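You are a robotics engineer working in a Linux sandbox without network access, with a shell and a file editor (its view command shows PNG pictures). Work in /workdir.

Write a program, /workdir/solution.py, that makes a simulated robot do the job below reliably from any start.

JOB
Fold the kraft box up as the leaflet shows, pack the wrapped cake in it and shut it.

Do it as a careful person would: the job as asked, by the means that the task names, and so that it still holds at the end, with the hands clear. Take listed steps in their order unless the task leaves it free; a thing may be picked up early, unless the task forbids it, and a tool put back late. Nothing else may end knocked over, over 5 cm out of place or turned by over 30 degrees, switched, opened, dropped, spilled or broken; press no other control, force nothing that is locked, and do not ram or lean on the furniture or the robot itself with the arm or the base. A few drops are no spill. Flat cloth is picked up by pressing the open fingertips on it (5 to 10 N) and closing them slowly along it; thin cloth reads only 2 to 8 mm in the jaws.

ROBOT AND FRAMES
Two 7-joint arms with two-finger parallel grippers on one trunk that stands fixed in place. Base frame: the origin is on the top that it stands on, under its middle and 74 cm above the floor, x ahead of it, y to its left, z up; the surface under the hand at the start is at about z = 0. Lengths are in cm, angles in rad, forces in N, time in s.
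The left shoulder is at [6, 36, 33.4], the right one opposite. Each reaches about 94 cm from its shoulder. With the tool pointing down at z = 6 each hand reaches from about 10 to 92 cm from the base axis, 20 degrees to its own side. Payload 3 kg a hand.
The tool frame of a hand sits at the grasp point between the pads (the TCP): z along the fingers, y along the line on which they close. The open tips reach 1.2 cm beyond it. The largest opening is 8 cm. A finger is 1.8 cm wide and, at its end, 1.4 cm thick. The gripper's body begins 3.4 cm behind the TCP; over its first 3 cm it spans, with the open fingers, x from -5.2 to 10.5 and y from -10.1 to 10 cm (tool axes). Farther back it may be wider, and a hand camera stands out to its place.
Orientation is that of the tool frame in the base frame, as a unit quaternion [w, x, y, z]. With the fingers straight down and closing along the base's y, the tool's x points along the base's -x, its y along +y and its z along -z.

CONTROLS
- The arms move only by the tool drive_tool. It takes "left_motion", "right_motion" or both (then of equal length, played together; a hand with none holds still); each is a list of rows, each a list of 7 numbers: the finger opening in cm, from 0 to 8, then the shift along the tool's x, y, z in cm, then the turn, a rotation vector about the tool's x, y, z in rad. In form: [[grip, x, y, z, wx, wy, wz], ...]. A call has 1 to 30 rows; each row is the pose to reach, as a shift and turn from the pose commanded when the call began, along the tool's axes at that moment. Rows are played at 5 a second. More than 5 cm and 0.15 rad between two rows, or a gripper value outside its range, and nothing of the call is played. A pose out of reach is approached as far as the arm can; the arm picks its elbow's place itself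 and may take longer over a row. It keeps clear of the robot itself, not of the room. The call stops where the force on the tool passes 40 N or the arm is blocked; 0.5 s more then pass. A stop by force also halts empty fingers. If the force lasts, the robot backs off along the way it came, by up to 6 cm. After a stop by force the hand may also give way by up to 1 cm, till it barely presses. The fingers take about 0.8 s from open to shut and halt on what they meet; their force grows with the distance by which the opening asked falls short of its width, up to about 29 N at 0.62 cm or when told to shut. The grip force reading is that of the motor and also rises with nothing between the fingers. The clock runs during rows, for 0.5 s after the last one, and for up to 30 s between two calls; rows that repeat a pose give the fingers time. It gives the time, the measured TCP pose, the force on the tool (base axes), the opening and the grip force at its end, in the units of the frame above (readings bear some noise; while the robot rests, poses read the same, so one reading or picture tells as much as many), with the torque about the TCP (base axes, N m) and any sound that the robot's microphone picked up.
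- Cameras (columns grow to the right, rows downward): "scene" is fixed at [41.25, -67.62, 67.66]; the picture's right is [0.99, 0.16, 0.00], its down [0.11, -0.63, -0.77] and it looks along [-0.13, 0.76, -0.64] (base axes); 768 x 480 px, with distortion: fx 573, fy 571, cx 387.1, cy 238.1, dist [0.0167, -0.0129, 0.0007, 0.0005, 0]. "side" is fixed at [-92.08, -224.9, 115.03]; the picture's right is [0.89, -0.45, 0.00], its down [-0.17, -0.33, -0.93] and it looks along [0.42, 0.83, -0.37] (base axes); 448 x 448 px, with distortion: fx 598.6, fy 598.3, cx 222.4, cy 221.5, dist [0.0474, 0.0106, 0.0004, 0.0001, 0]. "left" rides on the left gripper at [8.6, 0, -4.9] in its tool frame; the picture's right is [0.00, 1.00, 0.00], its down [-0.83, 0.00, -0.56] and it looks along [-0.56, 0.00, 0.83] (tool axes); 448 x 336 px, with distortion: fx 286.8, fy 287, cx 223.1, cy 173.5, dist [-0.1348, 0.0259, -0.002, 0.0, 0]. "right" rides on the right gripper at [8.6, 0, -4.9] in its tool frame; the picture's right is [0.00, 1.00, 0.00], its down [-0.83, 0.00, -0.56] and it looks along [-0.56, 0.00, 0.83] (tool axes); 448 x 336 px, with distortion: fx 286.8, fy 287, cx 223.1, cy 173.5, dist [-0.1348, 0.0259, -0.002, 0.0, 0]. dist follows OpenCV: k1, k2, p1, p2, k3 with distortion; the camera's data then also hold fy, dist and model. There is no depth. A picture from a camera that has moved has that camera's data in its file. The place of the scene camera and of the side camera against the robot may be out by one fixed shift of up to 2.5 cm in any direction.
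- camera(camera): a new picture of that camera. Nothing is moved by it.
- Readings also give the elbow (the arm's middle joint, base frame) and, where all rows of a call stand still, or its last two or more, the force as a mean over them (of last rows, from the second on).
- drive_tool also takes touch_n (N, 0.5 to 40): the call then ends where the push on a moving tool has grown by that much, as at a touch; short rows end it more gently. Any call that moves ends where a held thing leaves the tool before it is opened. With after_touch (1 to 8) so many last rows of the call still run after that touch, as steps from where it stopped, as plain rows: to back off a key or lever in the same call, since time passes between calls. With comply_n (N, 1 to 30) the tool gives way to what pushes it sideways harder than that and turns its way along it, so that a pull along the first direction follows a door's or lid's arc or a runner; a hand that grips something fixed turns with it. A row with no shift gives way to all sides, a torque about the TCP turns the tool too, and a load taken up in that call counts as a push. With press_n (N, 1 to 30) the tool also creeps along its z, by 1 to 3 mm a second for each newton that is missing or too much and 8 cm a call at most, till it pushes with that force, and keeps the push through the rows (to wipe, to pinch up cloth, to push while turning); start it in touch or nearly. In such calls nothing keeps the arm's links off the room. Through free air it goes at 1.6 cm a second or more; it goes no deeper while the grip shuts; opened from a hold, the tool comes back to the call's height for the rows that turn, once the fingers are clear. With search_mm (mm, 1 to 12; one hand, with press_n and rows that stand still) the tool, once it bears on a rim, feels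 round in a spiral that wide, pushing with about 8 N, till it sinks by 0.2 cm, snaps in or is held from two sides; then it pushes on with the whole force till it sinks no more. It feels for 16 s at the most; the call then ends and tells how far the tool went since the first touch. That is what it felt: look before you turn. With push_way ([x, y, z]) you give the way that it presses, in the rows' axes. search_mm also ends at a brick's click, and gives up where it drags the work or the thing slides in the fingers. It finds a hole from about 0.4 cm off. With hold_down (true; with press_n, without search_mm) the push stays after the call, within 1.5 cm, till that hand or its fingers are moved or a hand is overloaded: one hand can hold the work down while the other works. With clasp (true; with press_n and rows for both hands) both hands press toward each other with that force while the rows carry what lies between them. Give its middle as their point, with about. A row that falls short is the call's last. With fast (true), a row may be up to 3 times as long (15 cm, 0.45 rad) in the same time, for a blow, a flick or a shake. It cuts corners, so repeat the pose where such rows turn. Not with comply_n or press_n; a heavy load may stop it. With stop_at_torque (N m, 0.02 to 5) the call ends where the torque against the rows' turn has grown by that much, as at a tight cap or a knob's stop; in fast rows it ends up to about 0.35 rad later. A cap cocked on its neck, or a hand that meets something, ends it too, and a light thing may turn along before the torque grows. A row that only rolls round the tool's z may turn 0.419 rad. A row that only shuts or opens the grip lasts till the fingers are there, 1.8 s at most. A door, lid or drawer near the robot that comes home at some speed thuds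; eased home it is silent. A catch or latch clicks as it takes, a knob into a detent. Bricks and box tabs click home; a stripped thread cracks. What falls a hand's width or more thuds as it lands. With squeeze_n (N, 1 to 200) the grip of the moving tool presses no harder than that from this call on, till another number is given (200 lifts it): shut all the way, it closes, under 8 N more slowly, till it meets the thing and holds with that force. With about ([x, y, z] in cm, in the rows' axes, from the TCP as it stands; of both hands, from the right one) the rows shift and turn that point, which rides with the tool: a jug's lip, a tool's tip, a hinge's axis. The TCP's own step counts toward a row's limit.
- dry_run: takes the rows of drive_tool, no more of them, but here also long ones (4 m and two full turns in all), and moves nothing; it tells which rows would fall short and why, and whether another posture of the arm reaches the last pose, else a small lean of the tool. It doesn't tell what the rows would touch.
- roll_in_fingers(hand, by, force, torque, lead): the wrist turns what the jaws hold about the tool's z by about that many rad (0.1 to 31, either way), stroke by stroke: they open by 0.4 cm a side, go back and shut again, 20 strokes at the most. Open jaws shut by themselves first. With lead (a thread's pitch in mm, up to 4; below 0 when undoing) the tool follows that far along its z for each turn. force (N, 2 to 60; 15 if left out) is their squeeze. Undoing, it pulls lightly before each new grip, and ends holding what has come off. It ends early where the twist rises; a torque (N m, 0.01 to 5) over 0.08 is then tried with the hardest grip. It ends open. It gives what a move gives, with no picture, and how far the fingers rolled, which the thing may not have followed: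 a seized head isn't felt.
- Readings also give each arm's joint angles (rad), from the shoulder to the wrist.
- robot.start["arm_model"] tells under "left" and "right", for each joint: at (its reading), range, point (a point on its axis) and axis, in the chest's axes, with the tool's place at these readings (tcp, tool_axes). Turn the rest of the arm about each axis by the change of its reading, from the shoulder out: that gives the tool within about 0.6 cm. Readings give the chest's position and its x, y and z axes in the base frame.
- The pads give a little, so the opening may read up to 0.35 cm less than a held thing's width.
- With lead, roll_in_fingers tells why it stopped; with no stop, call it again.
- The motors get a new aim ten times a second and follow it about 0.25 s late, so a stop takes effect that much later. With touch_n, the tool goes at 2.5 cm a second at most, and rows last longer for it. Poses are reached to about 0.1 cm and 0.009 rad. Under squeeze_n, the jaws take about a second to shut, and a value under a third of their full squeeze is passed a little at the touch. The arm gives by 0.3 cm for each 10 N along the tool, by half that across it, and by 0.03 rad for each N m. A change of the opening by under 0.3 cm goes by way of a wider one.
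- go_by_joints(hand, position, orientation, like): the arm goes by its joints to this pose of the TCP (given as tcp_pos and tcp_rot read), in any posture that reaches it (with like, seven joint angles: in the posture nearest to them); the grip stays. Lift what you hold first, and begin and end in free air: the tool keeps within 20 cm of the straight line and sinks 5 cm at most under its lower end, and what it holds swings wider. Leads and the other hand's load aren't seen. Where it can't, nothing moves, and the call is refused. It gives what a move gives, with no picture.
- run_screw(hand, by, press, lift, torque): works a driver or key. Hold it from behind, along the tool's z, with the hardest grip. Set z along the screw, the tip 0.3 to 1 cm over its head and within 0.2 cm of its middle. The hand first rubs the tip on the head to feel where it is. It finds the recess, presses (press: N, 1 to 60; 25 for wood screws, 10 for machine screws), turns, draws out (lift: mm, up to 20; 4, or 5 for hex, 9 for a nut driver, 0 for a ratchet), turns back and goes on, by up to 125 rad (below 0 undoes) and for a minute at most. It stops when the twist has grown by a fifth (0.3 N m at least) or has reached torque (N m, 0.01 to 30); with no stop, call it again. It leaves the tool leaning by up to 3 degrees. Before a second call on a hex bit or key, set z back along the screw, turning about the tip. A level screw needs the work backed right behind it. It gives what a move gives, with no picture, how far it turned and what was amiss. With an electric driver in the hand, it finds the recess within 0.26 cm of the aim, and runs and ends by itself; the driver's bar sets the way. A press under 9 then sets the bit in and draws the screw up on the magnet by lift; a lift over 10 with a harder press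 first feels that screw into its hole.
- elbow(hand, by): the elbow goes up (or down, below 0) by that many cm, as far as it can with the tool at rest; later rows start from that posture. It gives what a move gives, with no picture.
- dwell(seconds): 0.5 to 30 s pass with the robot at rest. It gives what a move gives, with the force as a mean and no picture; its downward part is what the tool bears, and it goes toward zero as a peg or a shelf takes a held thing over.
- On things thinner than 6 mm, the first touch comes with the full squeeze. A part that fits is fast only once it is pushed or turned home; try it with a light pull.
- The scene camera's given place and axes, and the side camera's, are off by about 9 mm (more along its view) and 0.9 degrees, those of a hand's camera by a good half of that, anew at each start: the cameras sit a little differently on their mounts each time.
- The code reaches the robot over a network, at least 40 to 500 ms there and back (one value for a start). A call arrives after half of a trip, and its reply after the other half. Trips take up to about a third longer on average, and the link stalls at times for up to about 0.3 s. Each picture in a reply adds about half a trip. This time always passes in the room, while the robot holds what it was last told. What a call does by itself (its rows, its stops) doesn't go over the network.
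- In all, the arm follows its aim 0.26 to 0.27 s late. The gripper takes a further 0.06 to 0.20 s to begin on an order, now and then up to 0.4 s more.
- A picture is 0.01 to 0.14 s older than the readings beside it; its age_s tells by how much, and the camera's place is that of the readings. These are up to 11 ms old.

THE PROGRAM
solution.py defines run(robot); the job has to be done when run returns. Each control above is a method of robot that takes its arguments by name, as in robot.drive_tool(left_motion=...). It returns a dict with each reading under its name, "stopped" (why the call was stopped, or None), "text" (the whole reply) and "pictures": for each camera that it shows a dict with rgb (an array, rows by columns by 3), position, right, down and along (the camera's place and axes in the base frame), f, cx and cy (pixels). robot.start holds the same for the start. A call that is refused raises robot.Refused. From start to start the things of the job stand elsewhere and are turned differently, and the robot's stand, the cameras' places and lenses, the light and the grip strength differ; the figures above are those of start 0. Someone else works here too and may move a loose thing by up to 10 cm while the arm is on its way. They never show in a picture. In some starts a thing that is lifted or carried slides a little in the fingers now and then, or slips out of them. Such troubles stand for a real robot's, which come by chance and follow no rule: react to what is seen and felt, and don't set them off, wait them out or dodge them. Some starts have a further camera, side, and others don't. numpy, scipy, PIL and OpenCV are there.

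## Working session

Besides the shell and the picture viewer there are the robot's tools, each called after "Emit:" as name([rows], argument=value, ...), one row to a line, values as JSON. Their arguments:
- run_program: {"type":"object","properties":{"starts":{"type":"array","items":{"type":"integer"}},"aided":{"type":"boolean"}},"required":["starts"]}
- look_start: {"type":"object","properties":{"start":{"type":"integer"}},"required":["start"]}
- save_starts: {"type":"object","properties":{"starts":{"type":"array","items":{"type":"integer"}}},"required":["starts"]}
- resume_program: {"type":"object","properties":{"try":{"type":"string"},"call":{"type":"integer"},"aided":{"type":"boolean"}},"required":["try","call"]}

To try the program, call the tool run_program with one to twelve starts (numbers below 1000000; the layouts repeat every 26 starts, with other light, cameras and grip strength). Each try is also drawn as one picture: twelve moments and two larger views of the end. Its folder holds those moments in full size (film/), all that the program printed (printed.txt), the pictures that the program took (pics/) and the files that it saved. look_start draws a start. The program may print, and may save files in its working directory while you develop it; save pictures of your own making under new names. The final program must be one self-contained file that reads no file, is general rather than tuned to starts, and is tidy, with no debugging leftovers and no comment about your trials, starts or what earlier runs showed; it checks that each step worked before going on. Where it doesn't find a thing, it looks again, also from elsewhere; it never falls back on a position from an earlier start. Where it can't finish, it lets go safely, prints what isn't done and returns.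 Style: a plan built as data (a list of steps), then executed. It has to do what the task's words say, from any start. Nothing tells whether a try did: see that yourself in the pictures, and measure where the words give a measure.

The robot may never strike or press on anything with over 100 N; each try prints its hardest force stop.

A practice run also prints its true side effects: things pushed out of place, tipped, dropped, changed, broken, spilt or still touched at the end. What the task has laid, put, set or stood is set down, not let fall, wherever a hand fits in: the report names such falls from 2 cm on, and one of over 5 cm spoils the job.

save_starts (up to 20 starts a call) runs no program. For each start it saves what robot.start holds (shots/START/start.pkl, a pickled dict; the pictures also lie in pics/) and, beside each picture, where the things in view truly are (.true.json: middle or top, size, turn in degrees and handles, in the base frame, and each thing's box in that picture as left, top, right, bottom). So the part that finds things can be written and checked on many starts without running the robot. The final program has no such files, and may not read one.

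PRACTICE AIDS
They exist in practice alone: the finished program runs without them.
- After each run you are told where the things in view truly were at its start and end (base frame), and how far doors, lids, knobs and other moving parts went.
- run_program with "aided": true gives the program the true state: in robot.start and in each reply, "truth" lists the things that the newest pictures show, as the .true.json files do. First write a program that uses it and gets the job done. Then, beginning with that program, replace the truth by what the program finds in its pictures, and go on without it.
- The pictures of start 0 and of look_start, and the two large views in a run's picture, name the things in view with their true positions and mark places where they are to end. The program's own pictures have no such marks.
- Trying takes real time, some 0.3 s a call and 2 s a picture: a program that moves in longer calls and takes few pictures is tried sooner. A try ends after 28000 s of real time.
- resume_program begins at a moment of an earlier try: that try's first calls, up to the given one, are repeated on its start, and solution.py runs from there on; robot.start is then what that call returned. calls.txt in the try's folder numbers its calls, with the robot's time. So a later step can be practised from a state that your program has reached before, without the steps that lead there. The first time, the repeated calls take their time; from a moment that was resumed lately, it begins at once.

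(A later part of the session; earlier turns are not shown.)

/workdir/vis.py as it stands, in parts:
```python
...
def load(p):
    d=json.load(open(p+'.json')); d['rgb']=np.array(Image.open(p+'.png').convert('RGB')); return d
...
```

```bash
cd /workdir && cat src/d_plan.py src/e_rig.py src/g_run.py src/x_dev.py; cat mk2.py t_a.py last.sh
```

```text
# ---------------------------------------------------------------- where and how to work

GRID = np.stack(np.meshgrid(np.arange(0, 41, 2.0), np.arange(-30, 31, 2.0), rad(np.arange(-180, 180, 10.0)),
                            indexing='ij'), -1)
PLACES = GRID.reshape(-1, 3)
AMPLE = 3.0


def park_way(hand):
    return vec(32, 48 * SIDE[hand], 36), tool(-UP, -EU), 8


def grasp_way(grasp, flat):
    return press_way(*grasp) if flat else pinch_way(*grasp)


def key_frames(moves, first):
    """The pairs of hand poses that a fold passes through, thinned out; a parked hand is left out."""
    now, frames = dict(first), []
    for _, paths, _ in moves:
        for ways in zip(*paths.values()):
            now.update(zip(paths, ways))
            if not any(f.keys() == now.keys() and all(norm(f[r][0] - now[r][0]) + 14 * norm(f[r][1] - now[r][1]) < 7
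                                                      for r in now) for f in frames):
                frames.append(dict(now))
    return frames


class Room:
    """What stands about on the table, and how much room that leaves to the card and the arms (cm)."""

    def __init__(self, tray, cake, leaflet, edges):
        self.tray, self.cake, self.leaflet, self.edges = tray, cake, leaflet, edges
        self.parked = {h: posture(h, *park_way(h)[:2])[2] for h in SIDE}

    def things_gap(self, P):
        d = block_gap(P, self.tray, TRAY)
        if self.cake is not None:
            d = np.minimum(d, block_gap(P, self.cake, CAKE))
        if self.leaflet is not None:
            d = np.minimum(d, block_gap(P, self.leaflet, LEAFLET, sloped=True))
        return d

    def on_table(self, places, points):
        x = placed(places, points)[..., 0]
        return np.minimum(x.min(-1) - self.edges[0], self.edges[1] - x.max(-1))

    def card_room(self, places, points):
        room = np.empty(len(places))
        for i in range(0, len(places), 2000):
            P = placed(places[i:i + 2000], points)
            room[i:i + 2000] = np.minimum(self.things_gap(P).min(-1) - 0.5,
                                          body_gap(P[:, points[:, 2] > 0.5]).min(-1, initial=99))
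        return room

    def arm_room(self, hand, p, R):
        q, spare, S = posture(hand, p, R)
        gap = (np.minimum(body_gap(S, SIDE[hand]), self.things_gap(S)) - RADII)[..., :-2].min(-1)
        return np.minimum(spare, gap), S, q

    def frame_room(self, places, ways):
        """Room for hands whose waypoints are given in the box frame; a hand without one is parked."""
        room, spheres = np.full(len(places), np.inf), dict(self.parked)
        for hand, (p, R, _) in ways.items():
            mine, spheres[hand], _ = self.arm_room(hand, *posed(places, p, R))
            room = np.minimum(room, mine)
        live = room > -1
        left, right = (S[live] if S.ndim == 3 else S for S in spheres.values())
        room[live] = np.minimum(room[live], arm_gap(left, right) + 0.5)
        return room

    def fold_room(self, places, room, job, worker, least):
        """Room for a fold at each place; room is what the card alone has there."""
        hands = {'work': worker, 'hold': OTHER[worker]}
        room = np.minimum(room, self.on_table(places, job['ground']))
        for frame in key_frames(job['moves'], {'hold': pinch_way(*job['grasp'])} if job['grasp'] else {})[::-1]:
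            live = np.flatnonzero(room > least)
            if len(live):
                ways = {hands[role]: way for role, way in frame.items()}
                room[live] = np.minimum(room[live], self.frame_room(places[live], ways))
        return room


def shortfall(room):
    return np.maximum(AMPLE - room, 0) ** 2


class Routes:
    """The cheapest ways to slide the card from its place to any other, with changes of grasp."""

    def __init__(self, room, place, state, held):
        self.room, self.place, self.flat = room, place, not state
        self.points = card_points(state)
        self.grasps = list(product(SIDE, PRESSES if self.flat else PINCHES))
        self.least = min(0.3, self.card_room(place[None])[0] - 0.7)
        self.places = PLACES.copy()
        self.start = np.argmin(norm(PLACES[:, :2] - place[:2], axis=1) + 12 * abs(wrap(PLACES[:, 2] - place[2])))
        self.places[self.start] = place
        n, card = len(PLACES), self.card_room(self.places)
        live = np.flatnonzero(card > self.least)
        index = np.arange(n).reshape(GRID.shape[:3])
        a = np.r_[index[1:].ravel(), index[:, 1:].ravel(), index.ravel()]
        b = np.r_[index[:-1].ravel(), index[:, :-1].ravel(), np.roll(index, 1, 2).ravel()]
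        rows, columns, costs = [], [], []
        for k, grasp in enumerate(self.grasps, 1):
            arm = np.full(n, -np.inf)
            arm[live] = self.grasp_room(self.places[live], grasp)
            good, cost = arm > 0.3, 0.2 + 0.1 * shortfall(np.maximum(np.minimum(arm, card), -5))
            link, takes = good[a] & good[b], np.flatnonzero(good)
            rows += [k * n + a[link], takes]
            columns += [k * n + b[link], k * n + takes]
            costs += [(cost[a] + cost[b])[link] / 2, 3 + 5 * cost[takes]]
        graph = sparse.csr_matrix((np.concatenate(costs), (np.concatenate(rows), np.concatenate(columns))),
                                  shape=(n * (len(self.grasps) + 1),) * 2)
        first = self.start + (n * (1 + self.grasps.index(held)) if held in self.grasps else 0)
        cost, self.before = dijkstra(graph, False, first, return_predecessors=True)
        self.cost = cost.reshape(-1, n)

    def card_room(self, places):
        ground = np.pad(rect(-3, 3, -3, 9 if self.flat else 3), ((0, 0), (0, 1)))
        return np.minimum(self.room.card_room(places, self.points), self.room.on_table(places, ground))

    def grasp_room(self, places, grasp):
        way = grasp_way(grasp[1], self.flat)
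        room = self.room.frame_room(places, {grasp[0]: way})
        return np.minimum(room, self.room.on_table(places, way[0][None]) - 4) if self.flat else room

    def layer(self, grasp):
        return 1 + self.grasps.index(grasp) if grasp else 0

    def legs(self, goal, grasp):
        """The way to a place as a list of (grasp, places), with needless corners cut."""
        n, nodes = len(PLACES), [self.layer(grasp) * len(PLACES) + goal]
        while self.before[nodes[-1]] >= 0:
            nodes.append(self.before[nodes[-1]])
        return [(self.grasps[k - 1], self.straightened(self.grasps[k - 1], self.places[[i % n for i in run]]))
                for k, run in groupby(nodes[::-1], lambda i: i // n) if k]

    def straightened(self, grasp, places):
        def room(P):
            return np.minimum(self.card_room(P), self.grasp_room(P, grasp))

        places[:, 2] = np.unwrap(places[:, 2])
        had, path, i = np.minimum(room(places), AMPLE), [places[:1]], 0
        while i < len(places) - 1:
            for j in range(len(places) - 1, i, -1):
                line = np.linspace(places[i], places[j], 2 + int(norm((places[j] - places[i]) * [1, 1, 16]) / 1.5))[1:]
                if j == i + 1 or room(line).min() > had[i:j + 1].min() - 0.2:
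                    break
            path.append(line)
            i = j
        return np.concatenate(path)


def choose(routes, jobs):
    """The variant of a fold, the working hand and the place that leave most room for least sliding about."""
    best, room, cards = (np.inf,), routes.room, {}
    for job, worker in product(jobs, SIDE):
        grasp = (OTHER[worker], job['grasp']) if job['grasp'] else None
        travel = routes.cost[routes.layer(grasp)]
        live = np.flatnonzero(travel < best[0])
        key = repr(job['states'])
        if key not in cards:
            cards[key] = room.card_room(routes.places, card_points(*job['states']))
        spare = room.fold_room(routes.places[live], cards[key][live], job, worker, -0.5)
        cost = np.where(spare > -0.5, travel[live] + 6 * shortfall(spare), np.inf)
        if len(live) and cost.min() < best[0]:
            i = cost.argmin()
            best = cost[i], job, worker, grasp, live[i], spare[i]
    if len(best) == 1:
        raise Failed('there is no place with room for it')
    _, job, worker, grasp, goal, spare = best
    return job, worker, routes.legs(goal, grasp), routes.places[goal], spare


# ---------------------------------------------------------------- driving the robot

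class Rig:
    """The robot's controls, with absolute waypoints in the base frame."""

    def __init__(self, robot):
        self.robot, self.last = robot, robot.start
        self.aim = {hand: self.measured(hand) for hand in SIDE}

    def call(self, control, **arguments):
        reply = getattr(self.robot, control)(**arguments)
        if 'left_tcp_pos' in reply:
            self.last = reply
        DEBUG.reply(reply)
        return reply

    def reading(self, hand, name):
        return np.array(self.last[f'{hand}_{name}'], float)

    def measured(self, hand):
        R = Rotation.from_quat(np.roll(self.reading(hand, 'tcp_rot'), -1)).as_matrix()
        return self.reading(hand, 'tcp_pos'), R, float(np.clip(self.reading(hand, 'gripper_width'), 0, 8))

    def resync(self, hand):
        """Count further moves from where the hand really is."""
        self.aim[hand] = *self.measured(hand)[:2], self.aim[hand][2]

    def play(self, paths, step=4.0, **options):
        """Move hands through waypoints; tells whether they came to the end."""
        rows, at = {hand: [] for hand in paths}, {hand: self.aim[hand] for hand in paths}
        for ways in zip(*paths.values()):
            to = dict(zip(paths, ways))
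            turns = {h: rotvec(at[h][1].T @ to[h][1]) for h in paths}
            n = max(1, *(int(np.ceil(max(norm(to[h][0] - at[h][0]) / step, norm(turns[h]) / 0.14) - 1e-6)) for h in paths))
            for h in paths:
                (p, R, g), (q, _, G) = at[h], to[h]
                rows[h] += [(p + (q - p) * k, R @ turn(turns[h] * k), g + (G - g) * k) for k in np.arange(1, n + 1) / n]
            at = to
        for i in range(0, max(map(len, rows.values())), 30):
            motions = {}
            for h in paths:
                p0, R0, _ = self.aim[h]
                motions[h + '_motion'] = [np.r_[np.clip(g, 0, 8), R0.T @ (p - p0), rotvec(R0.T @ R)].tolist()
                                          for p, R, g in rows[h][i:i + 30]]
            reply = self.call('drive_tool', **motions, **options)
            self.aim.update({h: rows[h][i:i + 30][-1] for h in paths})
            if reply['stopped'] or 'out of reach' in reply['text']:
                for h in paths:
                    self.resync(h)
                return False
        return True

    def go(self, paths, **options):
        if not self.play(paths, **options):
            raise Failed('a hand was stopped on its way')

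    def settle(self, hand, way):
        """Reach a waypoint in free air as exactly as the readings allow."""
        for _ in range(3):
            self.resync(hand)
            self.go({hand: [way, way]})
            miss = abs(self.measured(hand)[0] - way[0])
            if miss.max() < 0.05 and miss[2] < 0.025:
                break
        self.resync(hand)

    def jump(self, hand, p, R, q):
        try:
            reply = self.call('go_by_joints', hand=hand, position=p.tolist(), like=q.tolist(),
                              orientation=np.roll(Rotation.from_matrix(R).as_quat(), 1).tolist())
        except self.robot.Refused as refusal:
            raise Failed(f'the arm could not go there ({refusal})') from None
        self.resync(hand)
        if reply['stopped']:
            raise Failed('an arm was stopped on its way')


class Job:
    """The state of the work: the box's place and creases, and which hand holds it how."""

    def __init__(self, robot):
        self.rig = Rig(robot)
        self.state, self.held = {}, None
        self.room = self.place = None
        self.random = np.random.default_rng(0)

    def world(self, way, place=None):
        return *posed(self.place if place is None else place, *way[:2]), way[2]

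    # ---- free moves

    def path_room(self, hand, corners):
        """Room along straight runs in joint space."""
        q = np.concatenate([np.linspace(a, b, 3 + int(norm(b - a) / 0.12)) for a, b in zip(corners, corners[1:])])
        p, R = forward(hand, q)
        _, _, S = posture(hand, p, R)
        other = posture(OTHER[hand], *self.rig.measured(OTHER[hand])[:2])[2]
        card = cKDTree(placed(self.place, card_points(self.state))).query(S)[0]
        gap = np.minimum.reduce([body_gap(S, SIDE[hand]), self.room.things_gap(S), card - 0.5, S[..., 2]]) - RADII
        return np.minimum(gap[:, :-2].min(-1), arm_gap(S, other))

    def travel(self, hand, way):
        """Bring a free hand to a waypoint in the base frame, clear of everything."""
        start, goal = self.rig.measured(hand), way
        q0, q1 = self.rig.reading(hand, 'joint angles'), posture(hand, *goal[:2])[0]

        def stop(p, R):
            q, spare, _ = posture(hand, p, R)
            return [(p, R, q)] if spare > 0 else None

        def detour():
            share = self.random.random()
            p, R = forward(hand, (q0 + share * (q1 - q0))[None] * [1, 1, 0, 1, 1, 1, 1])
            return stop(p[0] + self.random.normal(0, 7, 3) + 9 * UP, R[0])

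        rise, drop = (stop(p + 8 * UP - 5 * R[:, 2], R) for p, R, _ in (start, goal))
        options = [[], rise, drop, rise and drop and rise + drop]
        options += [detour() for _ in range(20)] + [(rise or []) + (detour() or []) + (drop or []) for _ in range(40)]
        best = -np.inf, None
        for stops in (o for o in options if o is not None):
            room = self.path_room(hand, [q0, *(s[2] for s in stops), q1])
            score = room.min() - min(2.5, room[0], room[-1])
            if score > best[0]:
                best = score, stops
            if score > -0.3:
                break
        DEBUG.log('   travel', hand, 'stops', len(best[1]), 'score %.1f' % best[0])
        for p, R, q in [*best[1], (*goal[:2], q1)]:
            self.rig.jump(hand, p, R, q)
        if abs(self.rig.aim[hand][2] - way[2]) > 0.01:
            self.rig.go({hand: [way]})

    def park(self, hand):
        way = park_way(hand)
        if norm(self.rig.measured(hand)[0] - way[0]) > 1:
            self.travel(hand, (*way[:2], self.rig.aim[hand][2]))

    # ---- holding and sliding the box

    def press(self, hand, way, force, stay=True):
        self.rig.go({hand: [shifted(way, 0.7 * UP)]})
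        self.rig.resync(hand)
        self.rig.play({hand: [shifted(way, -0.4 * UP)]}, step=0.2, touch_n=4)
        down = (self.rig.aim[hand][1].T @ -UP).tolist()
        self.rig.play({hand: [self.rig.aim[hand]]}, press_n=force, push_way=down, hold_down=stay)
        self.rig.resync(hand)

    def take(self, hand, grasp):
        flat = not self.state
        way = self.world(grasp_way(grasp, flat))
        if flat:
            self.travel(hand, shifted(way, 7 * UP))
            self.press(hand, way, 8, stay=False)
        else:
            self.travel(hand, shifted(way, 7 * UP, 5))
            self.rig.go({hand: [shifted(way, 0, 5)]})
            self.rig.settle(hand, shifted(way, 0, 3))
            self.rig.go({hand: [way]}, squeeze_n=200)
        self.held = hand, grasp

    def release(self):
        if self.held:
            hand, self.held = self.held[0], None
            way = self.rig.aim[hand]
            opening = 5 if not self.state else 3
            self.rig.go({hand: [shifted(way, 0, opening)] * (3 if self.state else 1) + [shifted(way, 8 * UP, opening)]})

    def slide(self, legs):
        for (hand, grasp), places in legs:
            if self.held != (hand, grasp):
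                self.release()
                self.park(OTHER[hand])
                self.find_box()
                self.take(hand, grasp)
            if len(places) > 1:
                self.park(OTHER[hand])
                p, R, opening = self.rig.aim[hand]
                Z = yawed(self.place[2]).T
                way = Z @ (p - self.place * [1, 1, 0]), Z @ R, opening
                path = [self.world(way, place) for place in places[1:]]
                if self.state:
                    self.rig.go({hand: path})
                else:
                    self.rig.go({hand: path}, press_n=8)
                    self.rig.resync(hand)
                self.place = places[-1]
            DEBUG.state(self, 'slid')

    # ---- folds

    def perform(self, build, *choices):
        jobs = variants(build, self.state, *choices)
        job, worker, legs, _, spare = choose(Routes(self.room, self.place, self.state, self.held), jobs)
        DEBUG.log('==', build.__name__, worker, list(product(*choices))[[id(j) for j in jobs].index(id(job))], 'spare %.1f' % spare,
                  [(g, (p[-1] * [1, 1, 57.3]).round()) for g, p in legs])
        self.slide(legs)
        if not job['grasp']:
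            self.release()
            for hand in SIDE:
                self.park(hand)
        self.find_box()
        hands = {'work': worker, 'hold': OTHER[worker]}
        for kind, paths, options in job['moves']:
            paths = {hands[role]: [self.world(way) for way in path] for role, path in paths.items()}
            self.act(kind, paths, **options)
            DEBUG.state(self, kind, worker)
        self.state = {**self.state, **job['after']}
        DEBUG.look(self)

    def act(self, kind, paths, seconds=0, force=0, step=4.0):
        hand, path = next(iter(paths.items()), (None, None))
        if kind == 'enter':
            self.travel(hand, path[0])
            DEBUG.look(self, hand)
        elif kind == 'go':
            self.rig.go(paths, step=step)
        elif kind == 'settle':
            for way in path:
                self.rig.settle(hand, way)
        elif kind == 'press':
            self.press(hand, path[0], force)
        elif kind == 'pinch':
            self.rig.go({hand: [shifted(path[0], 0, self.rig.aim[hand][2])]}, step=1)
            self.rig.go(paths, squeeze_n=force)
        elif kind == 'wait':
            self.rig.call('dwell', seconds=seconds)


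BOTH, LEANS = (1, -1), (15, 30)
PLAN = [
    (raise_front, (3.5, -3.5), BOTH, BOTH, (10, 25)),
    (raise_back, BOTH, BOTH, LEANS),
    *[(turn_ear, (wall,), (s,), BOTH, LEANS) for s in BOTH for wall in ('front', 'back')],
    *[(roll_side, (s,), (1,), LEANS) for s in BOTH]]


import builtins, pickle
SHORT={'front wall':'F','back wall':'B','left front ear':'lfe','right front ear':'rfe','left back ear':'lbe','right back ear':'rbe','left outer wall':'lo','left wall top':'lt','left inner wall':'li','right outer wall':'ro','right wall top':'rt','right inner wall':'ri','lid':'L','left lid wing':'lw','right lid wing':'rw','tuck flap':'T'}
class Debug:
    def __init__(s): s.f=None; s.T={}; s.fresh={}; s.n=0; s.pics=True
    def log(s,*a):
        if s.f is None: s.f=open('log.txt','w')
        builtins.print(*a,file=s.f,flush=True)
    def reply(s,r,count=1):
        s.n+=count
        tr=r.get('truth') or []
        s.fresh={x['name']:x for x in (tr['things'] if isinstance(tr,dict) else tr)}; s.T.update(s.fresh)
        for l in r.get('text','').split('\n'):
            if l and not l.startswith(('left_','right_','chest','time_s','right joints','left joints','truth','picture','stops so','hardest press','taken')): s.log('   !!',l[:200])
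    def angles(s): return ' '.join('%s=%.0f'%(SHORT[n[10:]],x['now']) for n,x in sorted(s.fresh.items()) if n[10:] in SHORT and abs(x['now'])>0.7)
    def state(s,job,tag,h=None):
        h=h or (job.held[0] if job.held else 'left'); Z=yawed(job.place[2]).T; g=job.rig
        b=s.fresh.get('kraft box')
        s.log('%3d %-6s'%(s.n,tag),h[0],(Z@(g.measured(h)[0]-job.place*[1,1,0])).round(1),'F',(Z@g.reading(h,'contact_force')).round(0),'g=%.2f'%g.measured(h)[2],'|',s.angles(),('box %s %s t%s'%(b['centre'],b.get('yaw'),b.get('tilt')) if b else ''),'t=%.0f'%g.last['time_s'])
    def look(s,job,h=None):
        if s.pics:
            for c in ([h] if h else ['scene']): job.rig.call('camera',camera=c)
            if not h: s.log('  ALL',' '.join('%s=%.0f'%(SHORT[n[10:]],x['now']) for n,x in sorted(s.T.items()) if n[10:] in SHORT and abs(x['now'])>0.7))
DEBUG=Debug()
def true_place(T):
    t=T['kraft box']; c=vec(*t['centre'][:2],0); yaw=rad(t['yaw']); best=0
    for n,at in (('lid',None),('tuck flap',None),('back wall',(0,HALF_V)),('front wall',(0,-HALF_V))):
        x=T.get('kraft box '+n)
        if x and at is None and abs(x['pivot'][2]-0.1)<0.06 and n in [k[10:] for k in DEBUG.fresh]:
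            d=vec(*x['pivot'])-c
            if norm(d)>best: best=norm(d); y2=np.arctan2(d[1],d[0])-np.pi/2
    if best and abs(wrap(y2-yaw))<0.02: yaw=y2
    return c+yaw*UP
def truth_find_box(self):
    if self.held and self.state: return
    for c in ('scene','side','left','right'):
        if 'kraft box' in DEBUG.fresh: break
        try: self.rig.call('camera',camera=c)
        except self.rig.robot.Refused: pass
    if 'kraft box' in DEBUG.fresh:
        p=true_place(DEBUG.T); DEBUG.log('   find_box',(p*[1,1,57.3]).round(1),None if self.place is None else (self.place*[1,1,57.3]).round(1)); self.place=p
    else: DEBUG.log('   find_box: not in view')
def truth_room(job):
    T=DEBUG.T; pl=lambda t:vec(t['centre'][0],t['centre'][1],rad(t['yaw'])); b=pl(T['kraft box']); c=pl(T['wrapped cake'])
    if abs(wrap(b[2]+np.pi/2))<1.2: return Room(c,c,pl(T['box leaflet']),(-6,70))
    return Room(c,c,vec(b[0]-44,b[1],rad(90)),(-42,35 if b[0]>18 else 29 if b[0]<10 else 31))
import sys,glob
s=''.join(open(f).read() for f in sorted(glob.glob('src/[a-x]_*.py')))+'\n'+''.join(open(f).read()+'\n' for f in sys.argv[1:])
open('solution.py','w').write(s); compile(s,'solution.py','exec')
Job.find_box=truth_find_box
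def run(robot):
    DEBUG.reply(robot.start,0); job=Job(robot); job.room=truth_room(job); job.find_box()
    try:
        for step in PLAN:
            job.perform(*step)
            pickle.dump((job.place,job.state,job.held,job.rig.aim,job.room.__dict__),open('ck_%d.pkl'%DEBUG.n,'wb'))
    except Failed as e: DEBUG.log('FAILED',e); DEBUG.look(job)
#!/bin/bash
# prints the logs of the newest run
n=$(ls runs | sed 's/_.*//' | sort -n | tail -1); for d in runs/${n}_*; do echo "== $d"; sed 's/np.float64(\([-0-9.]*\))/\1/g' $d/log.txt | cut -c1-${1:-190}; tail -n 8 $d/printed.txt | cut -c1-200; done
```

```bash
cd /workdir && ls pics shots/9 shots/9/pics start0/pics runs | head -120; cat lay.py vis.py feas.py feas1.py; python3 -c "
import pickle,numpy as np
L=pickle.load(open('lay.pkl','rb'))
print(type(L)); 
for k in (L if isinstance(L,dict) else range(len(L))): print(k,L[k])
" | cut -c1-400
```

```text
pics:

runs:
003_start0
004_start0
005_start9
006_start9
007_start9
008_start9
009_start9
010_start2
011_start9
012_start9
013_start9
014_start9
015_start35
015_start9
017_start35
017_start61
017_start87
017_start9
018_start35
018_start61
018_start9
019_start9
020_start5
020_start6
020_start8
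021_start9
022_start9
023_start9
024_start9
025_start35
025_start61
025_start9
026_start9
027_start9
028_start35
028_start9
029_start9
030_start5
030_start9
031_start9
032_start9
033_start9

shots/9:
pics
start.pkl

shots/9/pics:
000_left.json
000_left.png
000_left.true.json
000_right.json
000_right.png
000_right.true.json
000_scene.json
000_scene.png
000_scene.true.json
000_side.json
000_side.png
000_side.true.json

start0/pics:
000_left.json
000_left.png
000_right.json
000_right.png
000_scene.json
000_scene.png
000_side.json
000_side.png
import json,glob,numpy as np,cv2,pickle
L={}
for s in range(26):
    T={}
    for f in glob.glob(f'shots/{s}/pics/*.true.json'):
        for t in json.load(open(f))['things']: T[t['name']]=t
    L[s]={k:(v['centre'],v.get('size'),v.get('yaw')) for k,v in T.items() if k in('kraft box','wrapped cake','cake tray','box leaflet','red t-shirt','yellow t-shirt')}
pickle.dump(L,open('lay.pkl','wb'))
half=[(0,-13.3),(8.33,-13.1),(11.7,-12.9),(14,-11.5),(14,-6.3),(8.5,-6.2),(16.25,-6.1),(16.25,-5.7),(23.25,-5.7),(23.25,5.7),(16.25,5.7),(16.25,6.1),(8.5,6.2),(14,6.3),(14,11.5),(11.7,12.9),(8.33,13.1),(7.75,13.5),(11.5,15.2),(14.1,18.5),(14.1,22.6),(7.75,25),(7.3,25.3),(7.3,31.85)]
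OUT=np.array(half+[(-u,v) for u,v in half[::-1]])
if __name__=='__main__':
    k=2.0; W,H=int(110*k),int(150*k); S=np.full((H*4,W*7,3),255,np.uint8)
    for s in range(26):
        im=np.full((H,W,3),245,np.uint8); c=np.array(L[s]['wrapped cake'][0]); m=-np.sign(c[1])
        px=lambda P:np.int32(np.c_[(np.array(P)[:,0]+35)*k,(75-np.array(P)[:,1])*k])
        def poly(c,yaw,P,col):
            a=np.radians(yaw); R=np.array([[np.cos(a),-np.sin(a)],[np.sin(a),np.cos(a)]]); cv2.fillPoly(im,[px(np.array(P)@R.T+c[:2])],col)
        rect=lambda a,b:[(-a/2,-b/2),(a/2,-b/2),(a/2,b/2),(-a/2,b/2)]
        b=L[s]['kraft box']; poly(b[0],b[2],OUT,(110,170,220))
        t=L[s]['wrapped cake']; poly(t[0],t[2],rect(13,19),(60,140,40)); poly(t[0],t[2],rect(5.6,12.5),(20,60,140))
        if 'box leaflet' in L[s]: t=L[s]['box leaflet']; poly(t[0],t[2],rect(42,19.3),(160,160,160))
        for p,r in(((0,0),4.5),((6,36),8),((6,-36),8)): cv2.circle(im,tuple(map(int,px([p])[0])),int(r*k),(0,0,0),1)
        for p in((6,36),(6,-36)): cv2.circle(im,tuple(map(int,px([p])[0])),int(29*k),(200,120,120),1)
        cv2.line(im,*map(tuple,px([(31,-75),(31,75)]).tolist()),(0,0,255),1)
        cv2.putText(im,str(s),(3,16),0,0.6,(0,0,0),2); im[-1]=0; im[:,-1]=0
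        S[s//7*H:s//7*H+H,s%7*W:s%7*W+W]=im
    cv2.imwrite('/tmp/a.png',S)
import numpy as np, cv2, json
from PIL import Image
def load(p):
    d=json.load(open(p+'.json')); d['rgb']=np.array(Image.open(p+'.png').convert('RGB')); return d
def project(cam,P):
    P=np.asarray(P,float); X=(P-np.array(cam['position']))@np.array([cam['right'],cam['down'],cam['along']]).T
    z=np.maximum(X[...,2],1e-3); x=X[...,0]/z; y=X[...,1]/z; k1,k2,p1,p2,k3=cam['dist']; r2=np.minimum(x*x+y*y,2.5); k=1+k1*r2+k2*r2*r2+k3*r2**3
    xd=x*k+2*p1*x*y+p2*(r2+2*x*x); yd=y*k+p1*(r2+2*y*y)+2*p2*x*y
    return np.stack([cam['f']*xd+cam['cx'],cam['fy']*yd+cam['cy']],-1)
def ortho(cam,c,yaw,ur,vr,res=0.04,z=0.2):
    u=np.arange(ur[0],ur[1],res); v=np.arange(vr[1],vr[0],-res); U,V=np.meshgrid(u,v)
    P=np.stack([c[0]+U*np.cos(yaw)-V*np.sin(yaw),c[1]+U*np.sin(yaw)+V*np.cos(yaw),0*U+z],-1)
    m=project(cam,P).astype(np.float32)
    return cv2.remap(cam['rgb'],m[...,0],m[...,1],cv2.INTER_CUBIC)
import sys,time,pickle
exec(''.join(open(f'src/{f}.py').read() for f in('a_geo','b_arm','c_ops','d_plan')))
L=pickle.load(open('lay.pkl','rb'))
def pl(t): return vec(t[0][0],t[0][1],rad(t[2]))
def room_of(s):
    l=L[s]; b=pl(l['kraft box']); c=pl(l['wrapped cake'])
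    if 'box leaflet' in l: lf=pl(l['box leaflet']); e=(-6,70)
    else: lf=vec(b[0]-44,b[1],rad(90)); e=(-42,{10:29,8:35,15:35,20:35}.get(s,31))
    return Room(c,c,lf,e),b
F2=(1,-1); LE=(15,30)
STEPS=[('front',raise_front,[(3.5,-3.5),F2,F2,(10,25)]),('back',raise_back,[F2,F2,LE])]+[(f'{w}{s}',turn_ear,[(w,),(s,),F2,LE]) for s in F2 for w in('front','back')]+[(f'side{s}',roll_side,[(s,),(1,),LE]) for s in F2]
if __name__=='__main__':
  for s in map(int,sys.argv[1:]):
    room,place=room_of(s); state={}; held=None; print('==',s,place[:2],np.degrees(place[2]).round())
    for name,b,ch in STEPS:
        t=time.time(); r=Routes(room,place,state,held); t1=time.time(); jobs=variants(b,state,*ch)
        try: job,w,legs,place,spare=choose(r,jobs)
        except Failed: print(name,'NONE',np.isfinite(r.cost[0]).sum()); job=jobs[0]; state={**state,**job['after']}; held=None; continue
        print('%-8s %-5s %s spare %.1f'%(name,w,np.r_[place[:2],np.degrees(place[2])].round(),spare),list(product(*ch))[[id(j) for j in jobs].index(id(job))],[(g[0][0],g[1],len(p)) for g,p in legs],'%.1f+%.1fs'%(t1-t,time.time()-t1),flush=True)
        state={**state,**job['after']}; held=(OTHER[w],job['grasp']) if job['grasp'] else None
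exec(open('feas.py').read().split("if __name__")[0])
jobs=variants(raise_front,{},(3.5,-3.5),F2,F2,(0,15,25)); keys=list(product((3.5,-3.5),F2,F2,(0,15,25)))
for s in range(26):
    room,place=room_of(s); out=[]
    for dy in (-8,0,8):
        P=np.stack(np.meshgrid(np.arange(4,41,2.),np.arange(-26,27,2.),[place[2]+rad(dy)],indexing='ij'),-1).reshape(-1,3)
        card=room.card_room(P,card_points(*jobs[0]['states'])); best=np.full(len(P),-9.)
        for j,w in product(jobs,SIDE): best=np.maximum(best,room.fold_room(P,card.copy(),j,w,-1))
        i=best.argmax(); out.append('%.1f@%s n=%d'%(best[i],(P[i,:2]-place[:2]).round(),(best>0.5).sum()))
    print(s,np.degrees(place[2]).round(),out,flush=True)
<class 'dict'>
0 {'kraft box': ([13.4, 13.0, 0.1], [17.1, 12.2, 0.2], -93.0), 'wrapped cake': ([21.4, -25.2, 2.7], [5.6, 12.5, 4.6], 12.0), 'box leaflet': ([60.4, 10.8, 13.3], [42.0, 19.3, 26.5], -88.0)}
1 {'kraft box': ([18.3, -20.4, 0.1], [17.1, 12.2, 0.2], -99.0), 'wrapped cake': ([15.3, -58.3, 2.7], [5.6, 12.5, 4.6], 89.0), 'box leaflet': ([57.8, -8.9, 13.3], [42.0, 19.3, 26.5], -77.0), 'red t-shirt': ([9.0, -89.3, 1.1], None, None), 'cake tray': ([15.3, -58.3, 0.6], [13.0, 19.0, 1.2], 89.0), 'yellow t-shirt': ([30.0, -89.3, 1.1], None, None)}
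2 {'kraft box': ([11.3, -17.8, 0.1], [17.1, 12.2, 0.2], 115.0), 'wrapped cake': ([11.5, 18.1, 2.7], [5.6, 12.5, 4.6], 95.0)}
3 {'kraft box': ([13.9, 5.8, 0.1], [17.1, 12.2, 0.2], -97.0), 'wrapped cake': ([24.5, -24.1, 2.7], [5.6, 12.5, 4.6], -86.0), 'box leaflet': ([60.0, 5.9, 13.3], [42.0, 19.3, 26.5], -81.0), 'yellow t-shirt': ([30.0, -59.3, 1.1], None, None)}
4 {'kraft box': ([13.6, -17.1, 0.1], [17.1, 12.2, 0.2], 62.0), 'wrapped cake': ([6.4, 18.5, 2.7], [5.6, 12.5, 4.6], 79.0)}
5 {'kraft box': ([13.3, 17.0, 0.1], [17.1, 12.2, 0.2], 72.0), 'wrapped cake': ([15.7, 59.2, 2.7], [5.6, 12.5, 4.6], -117.0), 'red t-shirt': ([16.0, 84.3, 1.1], None, None), 'yellow t-shirt': ([-5.0, 84.3, 1.1], None, None), 'cake tray': ([15.7, 59.2, 0.6], [13.0, 19.0, 1.2], -117.0)}
6 {'kraft box': ([9.5, 19.4, 0.1], [17.1, 12.2, 0.2], 60.0), 'wrapped cake': ([12.0, 62.5, 2.7], [5.6, 12.5, 4.6], -174.0), 'cake tray': ([12.0, 62.5, 0.6], [13.0, 19.0, 1.2], -174.0), 'red t-shirt': ([16.0, 94.3, 1.1], None, None), 'yellow t-shirt': ([-5.0, 94.3, 1.1], None, None)}
7 {'kraft box': ([10.7, -17.4, 0.1], [17.1, 12.2, 0.2], 100.0), 'wrapped cake': ([19.2, 17.6, 2.7], [5.6, 12.5, 4.6], -173.0)}
8 {'kraft box': ([18.6, 23.5, 0.1], [17.1, 12.2, 0.2], 94.0), 'wrapped cake': ([8.6, 69.0, 2.7], [5.6, 12.5, 4.6], -117.0), 'cake tray': ([8.6, 69.0, 0.6], [13.0, 19.0, 1.2], -117.0), 'yellow t-shirt': ([0.0, 99.3, 1.1], None, None), 'red t-shirt': ([21.0, 99.3, 1.1], None, None)}
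9 {'kraft box': ([18.1, 8.8, 0.1], [17.1, 12.2, 0.2], -59.0), 'wrapped cake': ([21.5, -27.0, 2.7], [5.6, 12.5, 4.6], -89.0), 'box leaflet': ([59.7, 2.7, 13.3], [42.0, 19.3, 26.5], -99.0), 'cake tray': ([21.5, -27.0, 0.6], [13.0, 19.0, 1.2], -89.0)}
10 {'kraft box': ([9.9, -14.8, 0.1], [17.1, 12.2, 0.2], 87.0), 'wrapped cake': ([0.3, 20.0, 2.7], [5.6, 12.5, 4.6], -116.0)}
11 {'kraft box': ([8.7, -18.4, 0.1], [17.1, 12.2, 0.2], 98.0), 'wrapped cake': ([13.9, 19.2, 2.7], [5.6, 12.5, 4.6], -124.0)}
12 {'kraft box': ([12.6, 15.0, 0.1], [17.1, 12.2, 0.2], 104.0), 'wrapped cake': ([18.3, 59.0, 2.7], [5.6, 12.5, 4.6], -164.0), 'yellow t-shirt': ([0.0, 89.3, 1.1], None, None), 'red t-shirt': ([21.0, 89.3, 1.1], None, None), 'cake tray': ([18.3, 59.0, 0.6], [13.0, 19.0, 1.2], -164.0)}
13 {'kraft box': ([13.1, -14.9, 0.1], [17.1, 12.2, 0.2], -96.0), 'wrapped cake': ([20.2, -59.1, 2.7], [5.6, 12.5, 4.6], -130.0), 'box leaflet': ([57.1, -17.8, 13.3], [42.0, 19.3, 26.5], -106.0), 'red t-shirt': ([9.0, -89.3, 1.1], None, None), 'cake tray': ([20.2, -59.1, 0.6], [13.0, 19.0, 1.2], -130.0), 'yellow t-shirt': ([30.0, -89.3, 1.1], None, None)}
14 {'kraft box': ([10.5, 17.8, 0.1], [17.1, 12.2, 0.2], -57.0), 'wrapped cake': ([15.6, -18.3, 2.7], [5.6, 12.5, 4.6], 125.0), 'box leaflet': ([54.1, 15.6, 13.3], [42.0, 19.3, 26.5], -86.0)}
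15 {'kraft box': ([20.3, 26.8, 0.1], [17.1, 12.2, 0.2], 88.0), 'wrapped cake': ([19.1, 66.3, 2.7], [5.6, 12.5, 4.6], -131.0), 'cake tray': ([19.1, 66.3, 0.6], [13.0, 19.0, 1.2], -131.0), 'yellow t-shirt': ([0.0, 99.3, 1.1], None, None), 'red t-shirt': ([21.0, 99.3, 1.1], None, None)}
16 {'kraft box': ([12.8, 15.9, 0.1], [17.1, 12.2, 0.2], -79.0), 'wrapped cake': ([20.6, -29.4, 2.7], [5.6, 12.5, 4.6], 15.0), 'box leaflet': ([56.9, 21.4, 13.3], [42.0, 19.3, 26.5], -80.0)}
17 {'kraft box': ([7.9, -18.2, 0.1], [17.1, 12.2, 0.2], 51.0), 'wrapped cake': ([20.0, 21.1, 2.7], [5.6, 12.5, 4.6], 172.0)}
18 {'kraft box': ([13.2, 18.0, 0.1], [17.1, 12.2, 0.2], -74.0), 'wrapped cake': ([26.5, -28.6, 2.7], [5.6, 12.5, 4.6], -156.0), 'box leaflet': ([56.1, 7.7, 13.3], [42.0, 19.3, 26.5], -89.0)}
19 {'kraft box': ([12.6, -16.9, 0.1], [17.1, 12.2, 0.2], 56.0), 'wrapped cake': ([20.5, 22.7, 2.7], [5.6, 12.5, 4.6], 5.0)}
20 {'kraft box': ([19.0, 20.9, 0.1], [17.1, 12.2, 0.2], 101.0), 'wrapped cake': ([12.1, 62.0, 2.7], [5.6, 12.5, 4.6], 121.0), 'yellow t-shirt': ([0.0, 89.3, 1.1], None, None), 'cake tray': ([12.1, 62.0, 0.6], [13.0, 19.0, 1.2], 121.0), 'red t-shirt': ([21.0, 89.3, 1.1], None, None)}
21 {'kraft box': ([16.6, 16.6, 0.1], [17.1, 12.2, 0.2], -82.0), 'wrapped cake': ([15.8, -23.0, 2.7], [5.6, 12.5, 4.6], 86.0), 'box leaflet': ([58.8, 9.3, 13.3], [42.0, 19.3, 26.5], -90.0)}
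22 {'kraft box': ([10.7, 18.4, 0.1], [17.1, 12.2, 0.2], 100.0), 'wrapped cake': ([15.7, 58.2, 2.7], [5.6, 12.5, 4.6], -150.0), 'red t-shirt': ([16.0, 94.3, 1.1], None, None), 'yellow t-shirt': ([-5.0, 94.3, 1.1], None, None), 'cake tray': ([15.7, 58.2, 0.6], [13.0, 19.0, 1.2], -150.0)}
23 {'kraft box': ([12.8, -19.0, 0.1], [17.1, 12.2, 0.2], 109.0), 'wrapped cake': ([5.7, 18.6, 2.7], [5.6, 12.5, 4.6], 64.0)}
24 {'kraft box': ([2.2, 19.7, 0.1], [17.1, 12.2, 0.2], -118.0), 'wrapped cake': ([1.3, -17.2, 2.7], [5.6, 12.5, 4.6], 12.0), 'box leaflet': ([46.6, 12.3, 13.3], [42.0, 19.3, 26.5], -86.0)}
25 {'kraft box': ([14.1, 18.3, 0.1], [17.1, 12.2, 0.2], 113.0), 'wrapped cake': ([12.8, 64.7, 2.7], [5.6, 12.5, 4.6], 161.0), 'cake tray': ([12.8, 64.7, 0.6], [13.0, 19.0, 1.2], 161.0), 'red t-shirt': ([16.0, 94.3, 1.1], None, None), 'yellow t-shirt': ([-5.0, 94.3, 1.1], None, None)}
```

View /workdir/start0/pics/000_scene.png

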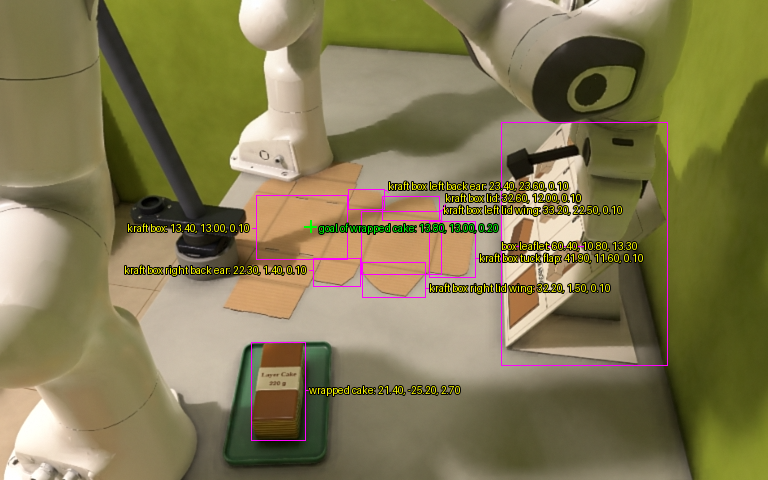

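```bash
cd /workdir && cat t_b.py; cat runs/033_start9/log.txt | cut -c1-200 | head -40; cat e2.py; python3 - <<'E'
import json
for t in json.load(open('shots/9/pics/000_scene.true.json'))['things'][:4]: print(t)
E
tail -5 runs/033_start9/calls.txt | cut -c1-200; ls runs/033_start9
```

```text
Job.find_box=truth_find_box
def run(robot):
    DEBUG.reply(robot.start,0); job=Job(robot); job.room=truth_room(job); job.find_box(); g=job.rig; h='right'
    job.park('left')
    def drag(d,N,step):
        b0=true_place(DEBUG.T); n=int(round(max(norm(d[:2])/step,abs(rad(d[2]))*5/step,1)))
        g.play({h:[g.aim[h]]*2},press_n=N,push_way=(g.aim[h][1].T@-UP).tolist()); g.resync(h); f0=g.reading(h,'contact_force'); p,R,o=g.aim[h]
        path=[(p+vec(d[0],d[1],0)*k,yawed(rad(d[2])*k)@R,o) for k in np.arange(1,n+1)/n]; t=g.last['time_s']
        ok=g.play({h:path},press_n=N,push_way=(R.T@-UP).tolist()); g.resync(h)
        DEBUG.log(d,'N',N,'step',step,'->',((true_place(DEBUG.T)-b0)*[1,1,57.3]).round(1),'hand',(g.aim[h][0]-p).round(2),'F0',f0,'F',g.reading(h,'contact_force'),'dt %.1f'%(g.last['time_s']-t),ok)
    for name,z,x,o,low in (('ytilt35 open',vec(-sin(35),0,-cos(35)),-EU,6,vec(-0.9,0,1.23)),('ytilt12 shut',vec(-sin(12),0,-cos(12)),-EU,0,vec(-0.9,0,1.23)),('xtilt15 shut',vec(0,sin(15),-cos(15)),EU,0,vec(0,1.45,1.23))):
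        R=tool(z,x); job.place=true_place(DEBUG.T)
        if name[0]=='x': low=min((low,low*[1,-1,1]),key=lambda c:(R@c)[2])
        way=job.place*[1,1,0]+vec(1,0,0.2)-R@low,R,o; DEBUG.log(name)
        job.travel(h,shifted(way,7*UP)); job.press(h,way,4,stay=False); g.call('camera',camera=h); DEBUG.log('touch z',g.aim[h][0][2]-way[0][2])
        drag(vec(4,0,0),6,0.4); drag(vec(0,-4,0),6,0.4); drag(vec(-4,0,0),6,1); drag(vec(0,4,0),6,1); drag(vec(3,0,0),10,0.4); drag(vec(-3,0,0),3,0.4)
        g.play({h:[shifted(g.aim[h],6*UP)]})
   find_box [ 18.1   8.8 -58.5] None
   travel left stops 0 score 11.2
ytilt35 open
   travel right stops 0 score 0.7
   !! stopped in row 6 (right hand): the force on the tool changed by as much as was asked; the commanded pose now lies on the row's line, as far along as the tool got
touch z -0.0237758071914016
[4. 0. 0.] N 6 step 0.4 -> [2.5 0.1 1. ] hand [ 4.03  0.02 -0.01] F0 [-1.7 -1.7  6.1] F [-2.3  0.8  4.6] dt 2.9 True
[ 0. -4.  0.] N 6 step 0.4 -> [ 0.  -2.2  0. ] hand [-0.01 -3.96  0.02] F0 [-1.6  0.6  4.8] F [0.4 1.6 3.3] dt 2.8 True
[-4.  0.  0.] N 6 step 1 -> [-2.2  0.2 -1. ] hand [-4.04 -0.07  0.01] F0 [0.3 0.8 7.6] F [1.3 0.1 3. ] dt 1.6 True
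[0. 4. 0.] N 6 step 1 -> [-0.1  2.  -0.4] hand [0.02 4.05 0.01] F0 [0.8 0.1 4.8] F [ 0.1 -1.4  4.8] dt 1.6 True
[3. 0. 0.] N 10 step 0.4 -> [2.3 0.1 0.4] hand [2.88 0.01 0.01] F0 [ 0.6 -2.2 10.2] F [-2.7 -0.2  9.5] dt 2.5 True
[-3.  0.  0.] N 3 step 0.4 -> [-1.1  0.1  0. ] hand [-3.03  0.    0.01] F0 [-1.1 -0.2  3.2] F [1.7 0.6 3.3] dt 2.4 True
ytilt12 shut
   travel right stops 0 score 3.4
   !! stopped in row 5 (right hand): the force on the tool changed by as much as was asked; the commanded pose now lies on the row's line, as far along as the tool got
touch z -0.010242070638564194
[4. 0. 0.] N 6 step 0.4 -> [2.1 0.2 0.4] hand [ 4.03 -0.02  0.  ] F0 [-1.1 -2.5  6.3] F [-0.6  0.9  4.7] dt 2.8 True
[ 0. -4.  0.] N 6 step 0.4 -> [ 0.2 -2.3  0.5] hand [ 0.02 -3.95  0.01] F0 [-1.8  0.5  5.2] F [-0.5  1.3  5.5] dt 2.9 True
[-4.  0.  0.] N 6 step 1 -> [-2.   0.1 -0.2] hand [-4.04 -0.07 -0.01] F0 [-0.6  1.1  4.1] F [ 1.1 -1.6  4.8] dt 1.6 True
   !! stopped in row 3 (right hand): the force on the tool passed its limit at 40 N (the readings are from after the stop); the commanded pose is now the measured one
[0. 4. 0.] N 6 step 1 -> [ 0.   0.5 -0.6] hand [-0.01  0.72  0.  ] F0 [ 0.2 -2.4  6. ] F [-0.1 -0.1  0.3] dt 1.2 False
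   !! stopped in row 5 (right hand): the force on the tool passed its limit at 40 N (the readings are from after the stop); the commanded pose is now the measured one
[3. 0. 0.] N 10 step 0.4 -> [ 0.8 -0.2  1. ] hand [ 1.05 -0.06  0.03] F0 [-0.2 -1.8  8.3] F [ 0.6 -1.3  2.6] dt 1.7 False
[-3.  0.  0.] N 3 step 0.4 -> [-1.   0.2 -0.7] hand [-3.04  0.04 -0.01] F0 [ 0.7 -0.6  3.8] F [ 2.1 -0.2  3.7] dt 2.4 True
xtilt15 shut
   travel right stops 0 score 0.6
   !! stopped in row 6 (right hand): the force on the tool changed by as much as was asked; the commanded pose now lies on the row's line, as far along as the tool got
touch z -0.013376381734208964
[4. 0. 0.] N 6 step 0.4 -> [3.  0.4 1. ] hand [ 4.    0.   -0.04] F0 [-1.3 -0.5  5.4] F [-1.6 -1.4  6.7] dt 2.9 True
[ 0. -4.  0.] N 6 step 0.4 -> [ 0.1 -3.1  1.5] hand [ 0.01 -3.88 -0.04] F0 [-2.   0.8  4.4] F [-1.6  2.6  6.2] dt 2.8 True
[-4.  0.  0.] N 6 step 1 -> [-3.4  0.  -2.5] hand [-3.91 -0.14  0.05] F0 [-1.1  1.5  6.1] F [ 1.5 -0.3  6. ] dt 1.6 True
[0. 4. 0.] N 6 step 1 -> [ 0.1  3.1 -1.3] hand [-0.06  4.   -0.01] F0 [ 1.4 -1.7  7.2] F [ 0.5 -1.7  5.9] dt 1.6 True
[3. 0. 0.] N 10 step 0.4 -> [2.7 0.2 1.3] hand [2.94 0.05 0.02] F0 [-1.7 -2.6 10.9] F [-1.8  0.5  8. ] dt 2.5 True
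[-3.  0.  0.] N 3 step 0.4 -> [-1.6  0.2 -0.6] hand [-2.99 -0.01  0.01] F0 [-1.   0.2  2.6] F [ 0.9 -0.5  3. ] dt 2.4 True
def run(robot):
    b=Bot(robot)
    c=A([18.1,8.8,0]); B=rz(rad(-58.6)); W=lambda u,v,z:c+B@A([u,v,z])
    def st(tag,h='right'): log(tag,np.round(B.T@(b.pose(h)[0]-c),2).tolist(),(B.T@b.force(h)).round(1).tolist(),'|',b.angles(),'t=%.0f'%b.last['time_s'])
    b.play({'right':[([38,-18,20],None,0)],'left':[([40,25,28],None,0)]})
    RL=B@tool([0,0,-1],[-1,0,0])
    goto(b,'left',W(-6.8,24,12),RL); b.hold('left',W(-6.8,24,0),RL,g=5,f=20); st('hold','left')
    v=20.6; R=B@tool([0,0,-1],[1,0,0]); off=0.9
    goto(b,'right',W(12,v-4,12),R); b.move('right',W(14.6+off,v,6),R,0); b.look('right')
    now=lambda:b.T['kraft box right lid wing']['now']
    def at(a,r,s=1): a=rad(a); return (W(7.75+s*off+r*np.cos(a)+0.1*s*np.sin(a),v,1.33+r*np.sin(a)-0.1*s*np.cos(a)),)
    for k in range(3):
        b.move('right',W(14.5+off,v,2));b.settle('right',W(14.4+off,v,1.5),R,n=1);b.settle('right',W(14.4+off,v,1.28),R); st('ready')
        b.move('right',W(14.1+off-0.5,v,1.28),v=0.3); st('push')
        b.path('right',[(at(a,5.85)[0]+[0,0,0.06],) for a in np.linspace(0,35,6)[1:]]); st('arc')
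        b.move('right',W(14.6+off,v,5)); st('rel')
        if now()>8: break
    else: return
    b.move('right',W(14.6+off,v,1.6))
    b.path('right',[at(a,6.4-2*min(1,a/40)) for a in np.linspace(4,60,10)]); st('f60')
    side=1; cur=60
    for a,hold in ((90,0),(90,8),(35,0),(25,0),(10,0),(10,8),(1,0),(60,0),(90,0),(130,0),(178,0),(180,8),(70,0),(45,0),(1,0),(90,0)):
        s=1 if a>now() or (side==1 and a>=cur) else -1
        if s!=side:
            r0=now(); p=b.cmd['right'][0]; q=at(r0-s*18,4.5,s)[0]; q1=at(r0-s*18,7.8,s)[0]; p1=at(cur,7.8,side)[0]
            b.path('right',[(p1,),([*p1[:2],9],),([*q1[:2],9],),(q1,),(q,)]); cur=r0-s*18; side=s
        b.path('right',[at(x,4.5,s) for x in np.linspace(cur,a,2+int(abs(a-cur)/12))[1:]])
        if hold: b.got(robot.dwell(seconds=hold))
        st('to %d hold %d'%(a,hold))
        cur=max(5,0.5*a-14) if s==1 else max(a+15,0.55*a+45)
        b.path('right',[at(x,4.5,s) for x in np.linspace(a,cur,2+int(abs(a-cur)/15))[1:]]); st('    rel')
    r0=now()
    b.path('right',[at(cur,8),(W(13,v,12),)])
    b.move('left',b.cmd['left'][0]+[0,0,8]); RL=B@tool([0,0,-1],[0,-1,0]); goto(b,'left',W(-3,0,12),RL); b.hold('left',W(-3,2.5,0),RL,g=5,f=20)
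    a=rad(55); R=B@tool([-np.cos(a),0,-np.sin(a)],[0,-1,0]); P=lambda r:W(7.75+r*np.cos(a),v,0.1+r*np.sin(a))
    goto(b,'right',P(12),R); b.move('right',P(5),R,5); b.grip('right',0); st('pinch')
    for t in (15,30,45,60):
        b.move('right',P(5)+B@A([0,7.2*(np.cos(rad(t))-1),7.2*np.sin(rad(t))]),v=1); st('Z%d'%t)
    b.grip('right',6); st('open')
{'name': 'kraft box', 'centre': [18.1, 8.8, 0.1], 'size': [17.1, 12.2, 0.2], 'yaw': -59.0, 'tilt': 0, 'foot_top_z': [0.0, 0.2], 'box': [274, 217, 383, 300]}
{'name': 'wrapped cake', 'centre': [21.5, -27.0, 2.7], 'size': [5.6, 12.5, 4.6], 'yaw': -89.0, 'tilt': 0, 'foot_top_z': [0.4, 5.0], 'box': [256, 412, 370, 476]}
{'name': 'kraft box inside', 'top': [18.4, 9.1, 0.2], 'size': [13.2, 9.6], 'yaw': -59.0}
{'name': 'kraft box tuck flap', 'centre': [42.5, 23.7, 0.1], 'handles': [[44.6, 25.0, 0.1]], 'moves': 'turns', 'axis': [0.52, -0.85, 0.0], 'pivot': [39.6, 22.0, 0.1], 'now': -0.0, 'shut_open': [90.0, 0.0], 'box': [431, 182, 501, 232]}
53 87.9 s drive_tool
54 90.4 s drive_tool
55 91.7 s drive_tool
56 94.1 s drive_tool
57 95.5 s drive_tool
calls.txt
film
film.png
log.txt
pics
printed.txt
solution.py
```

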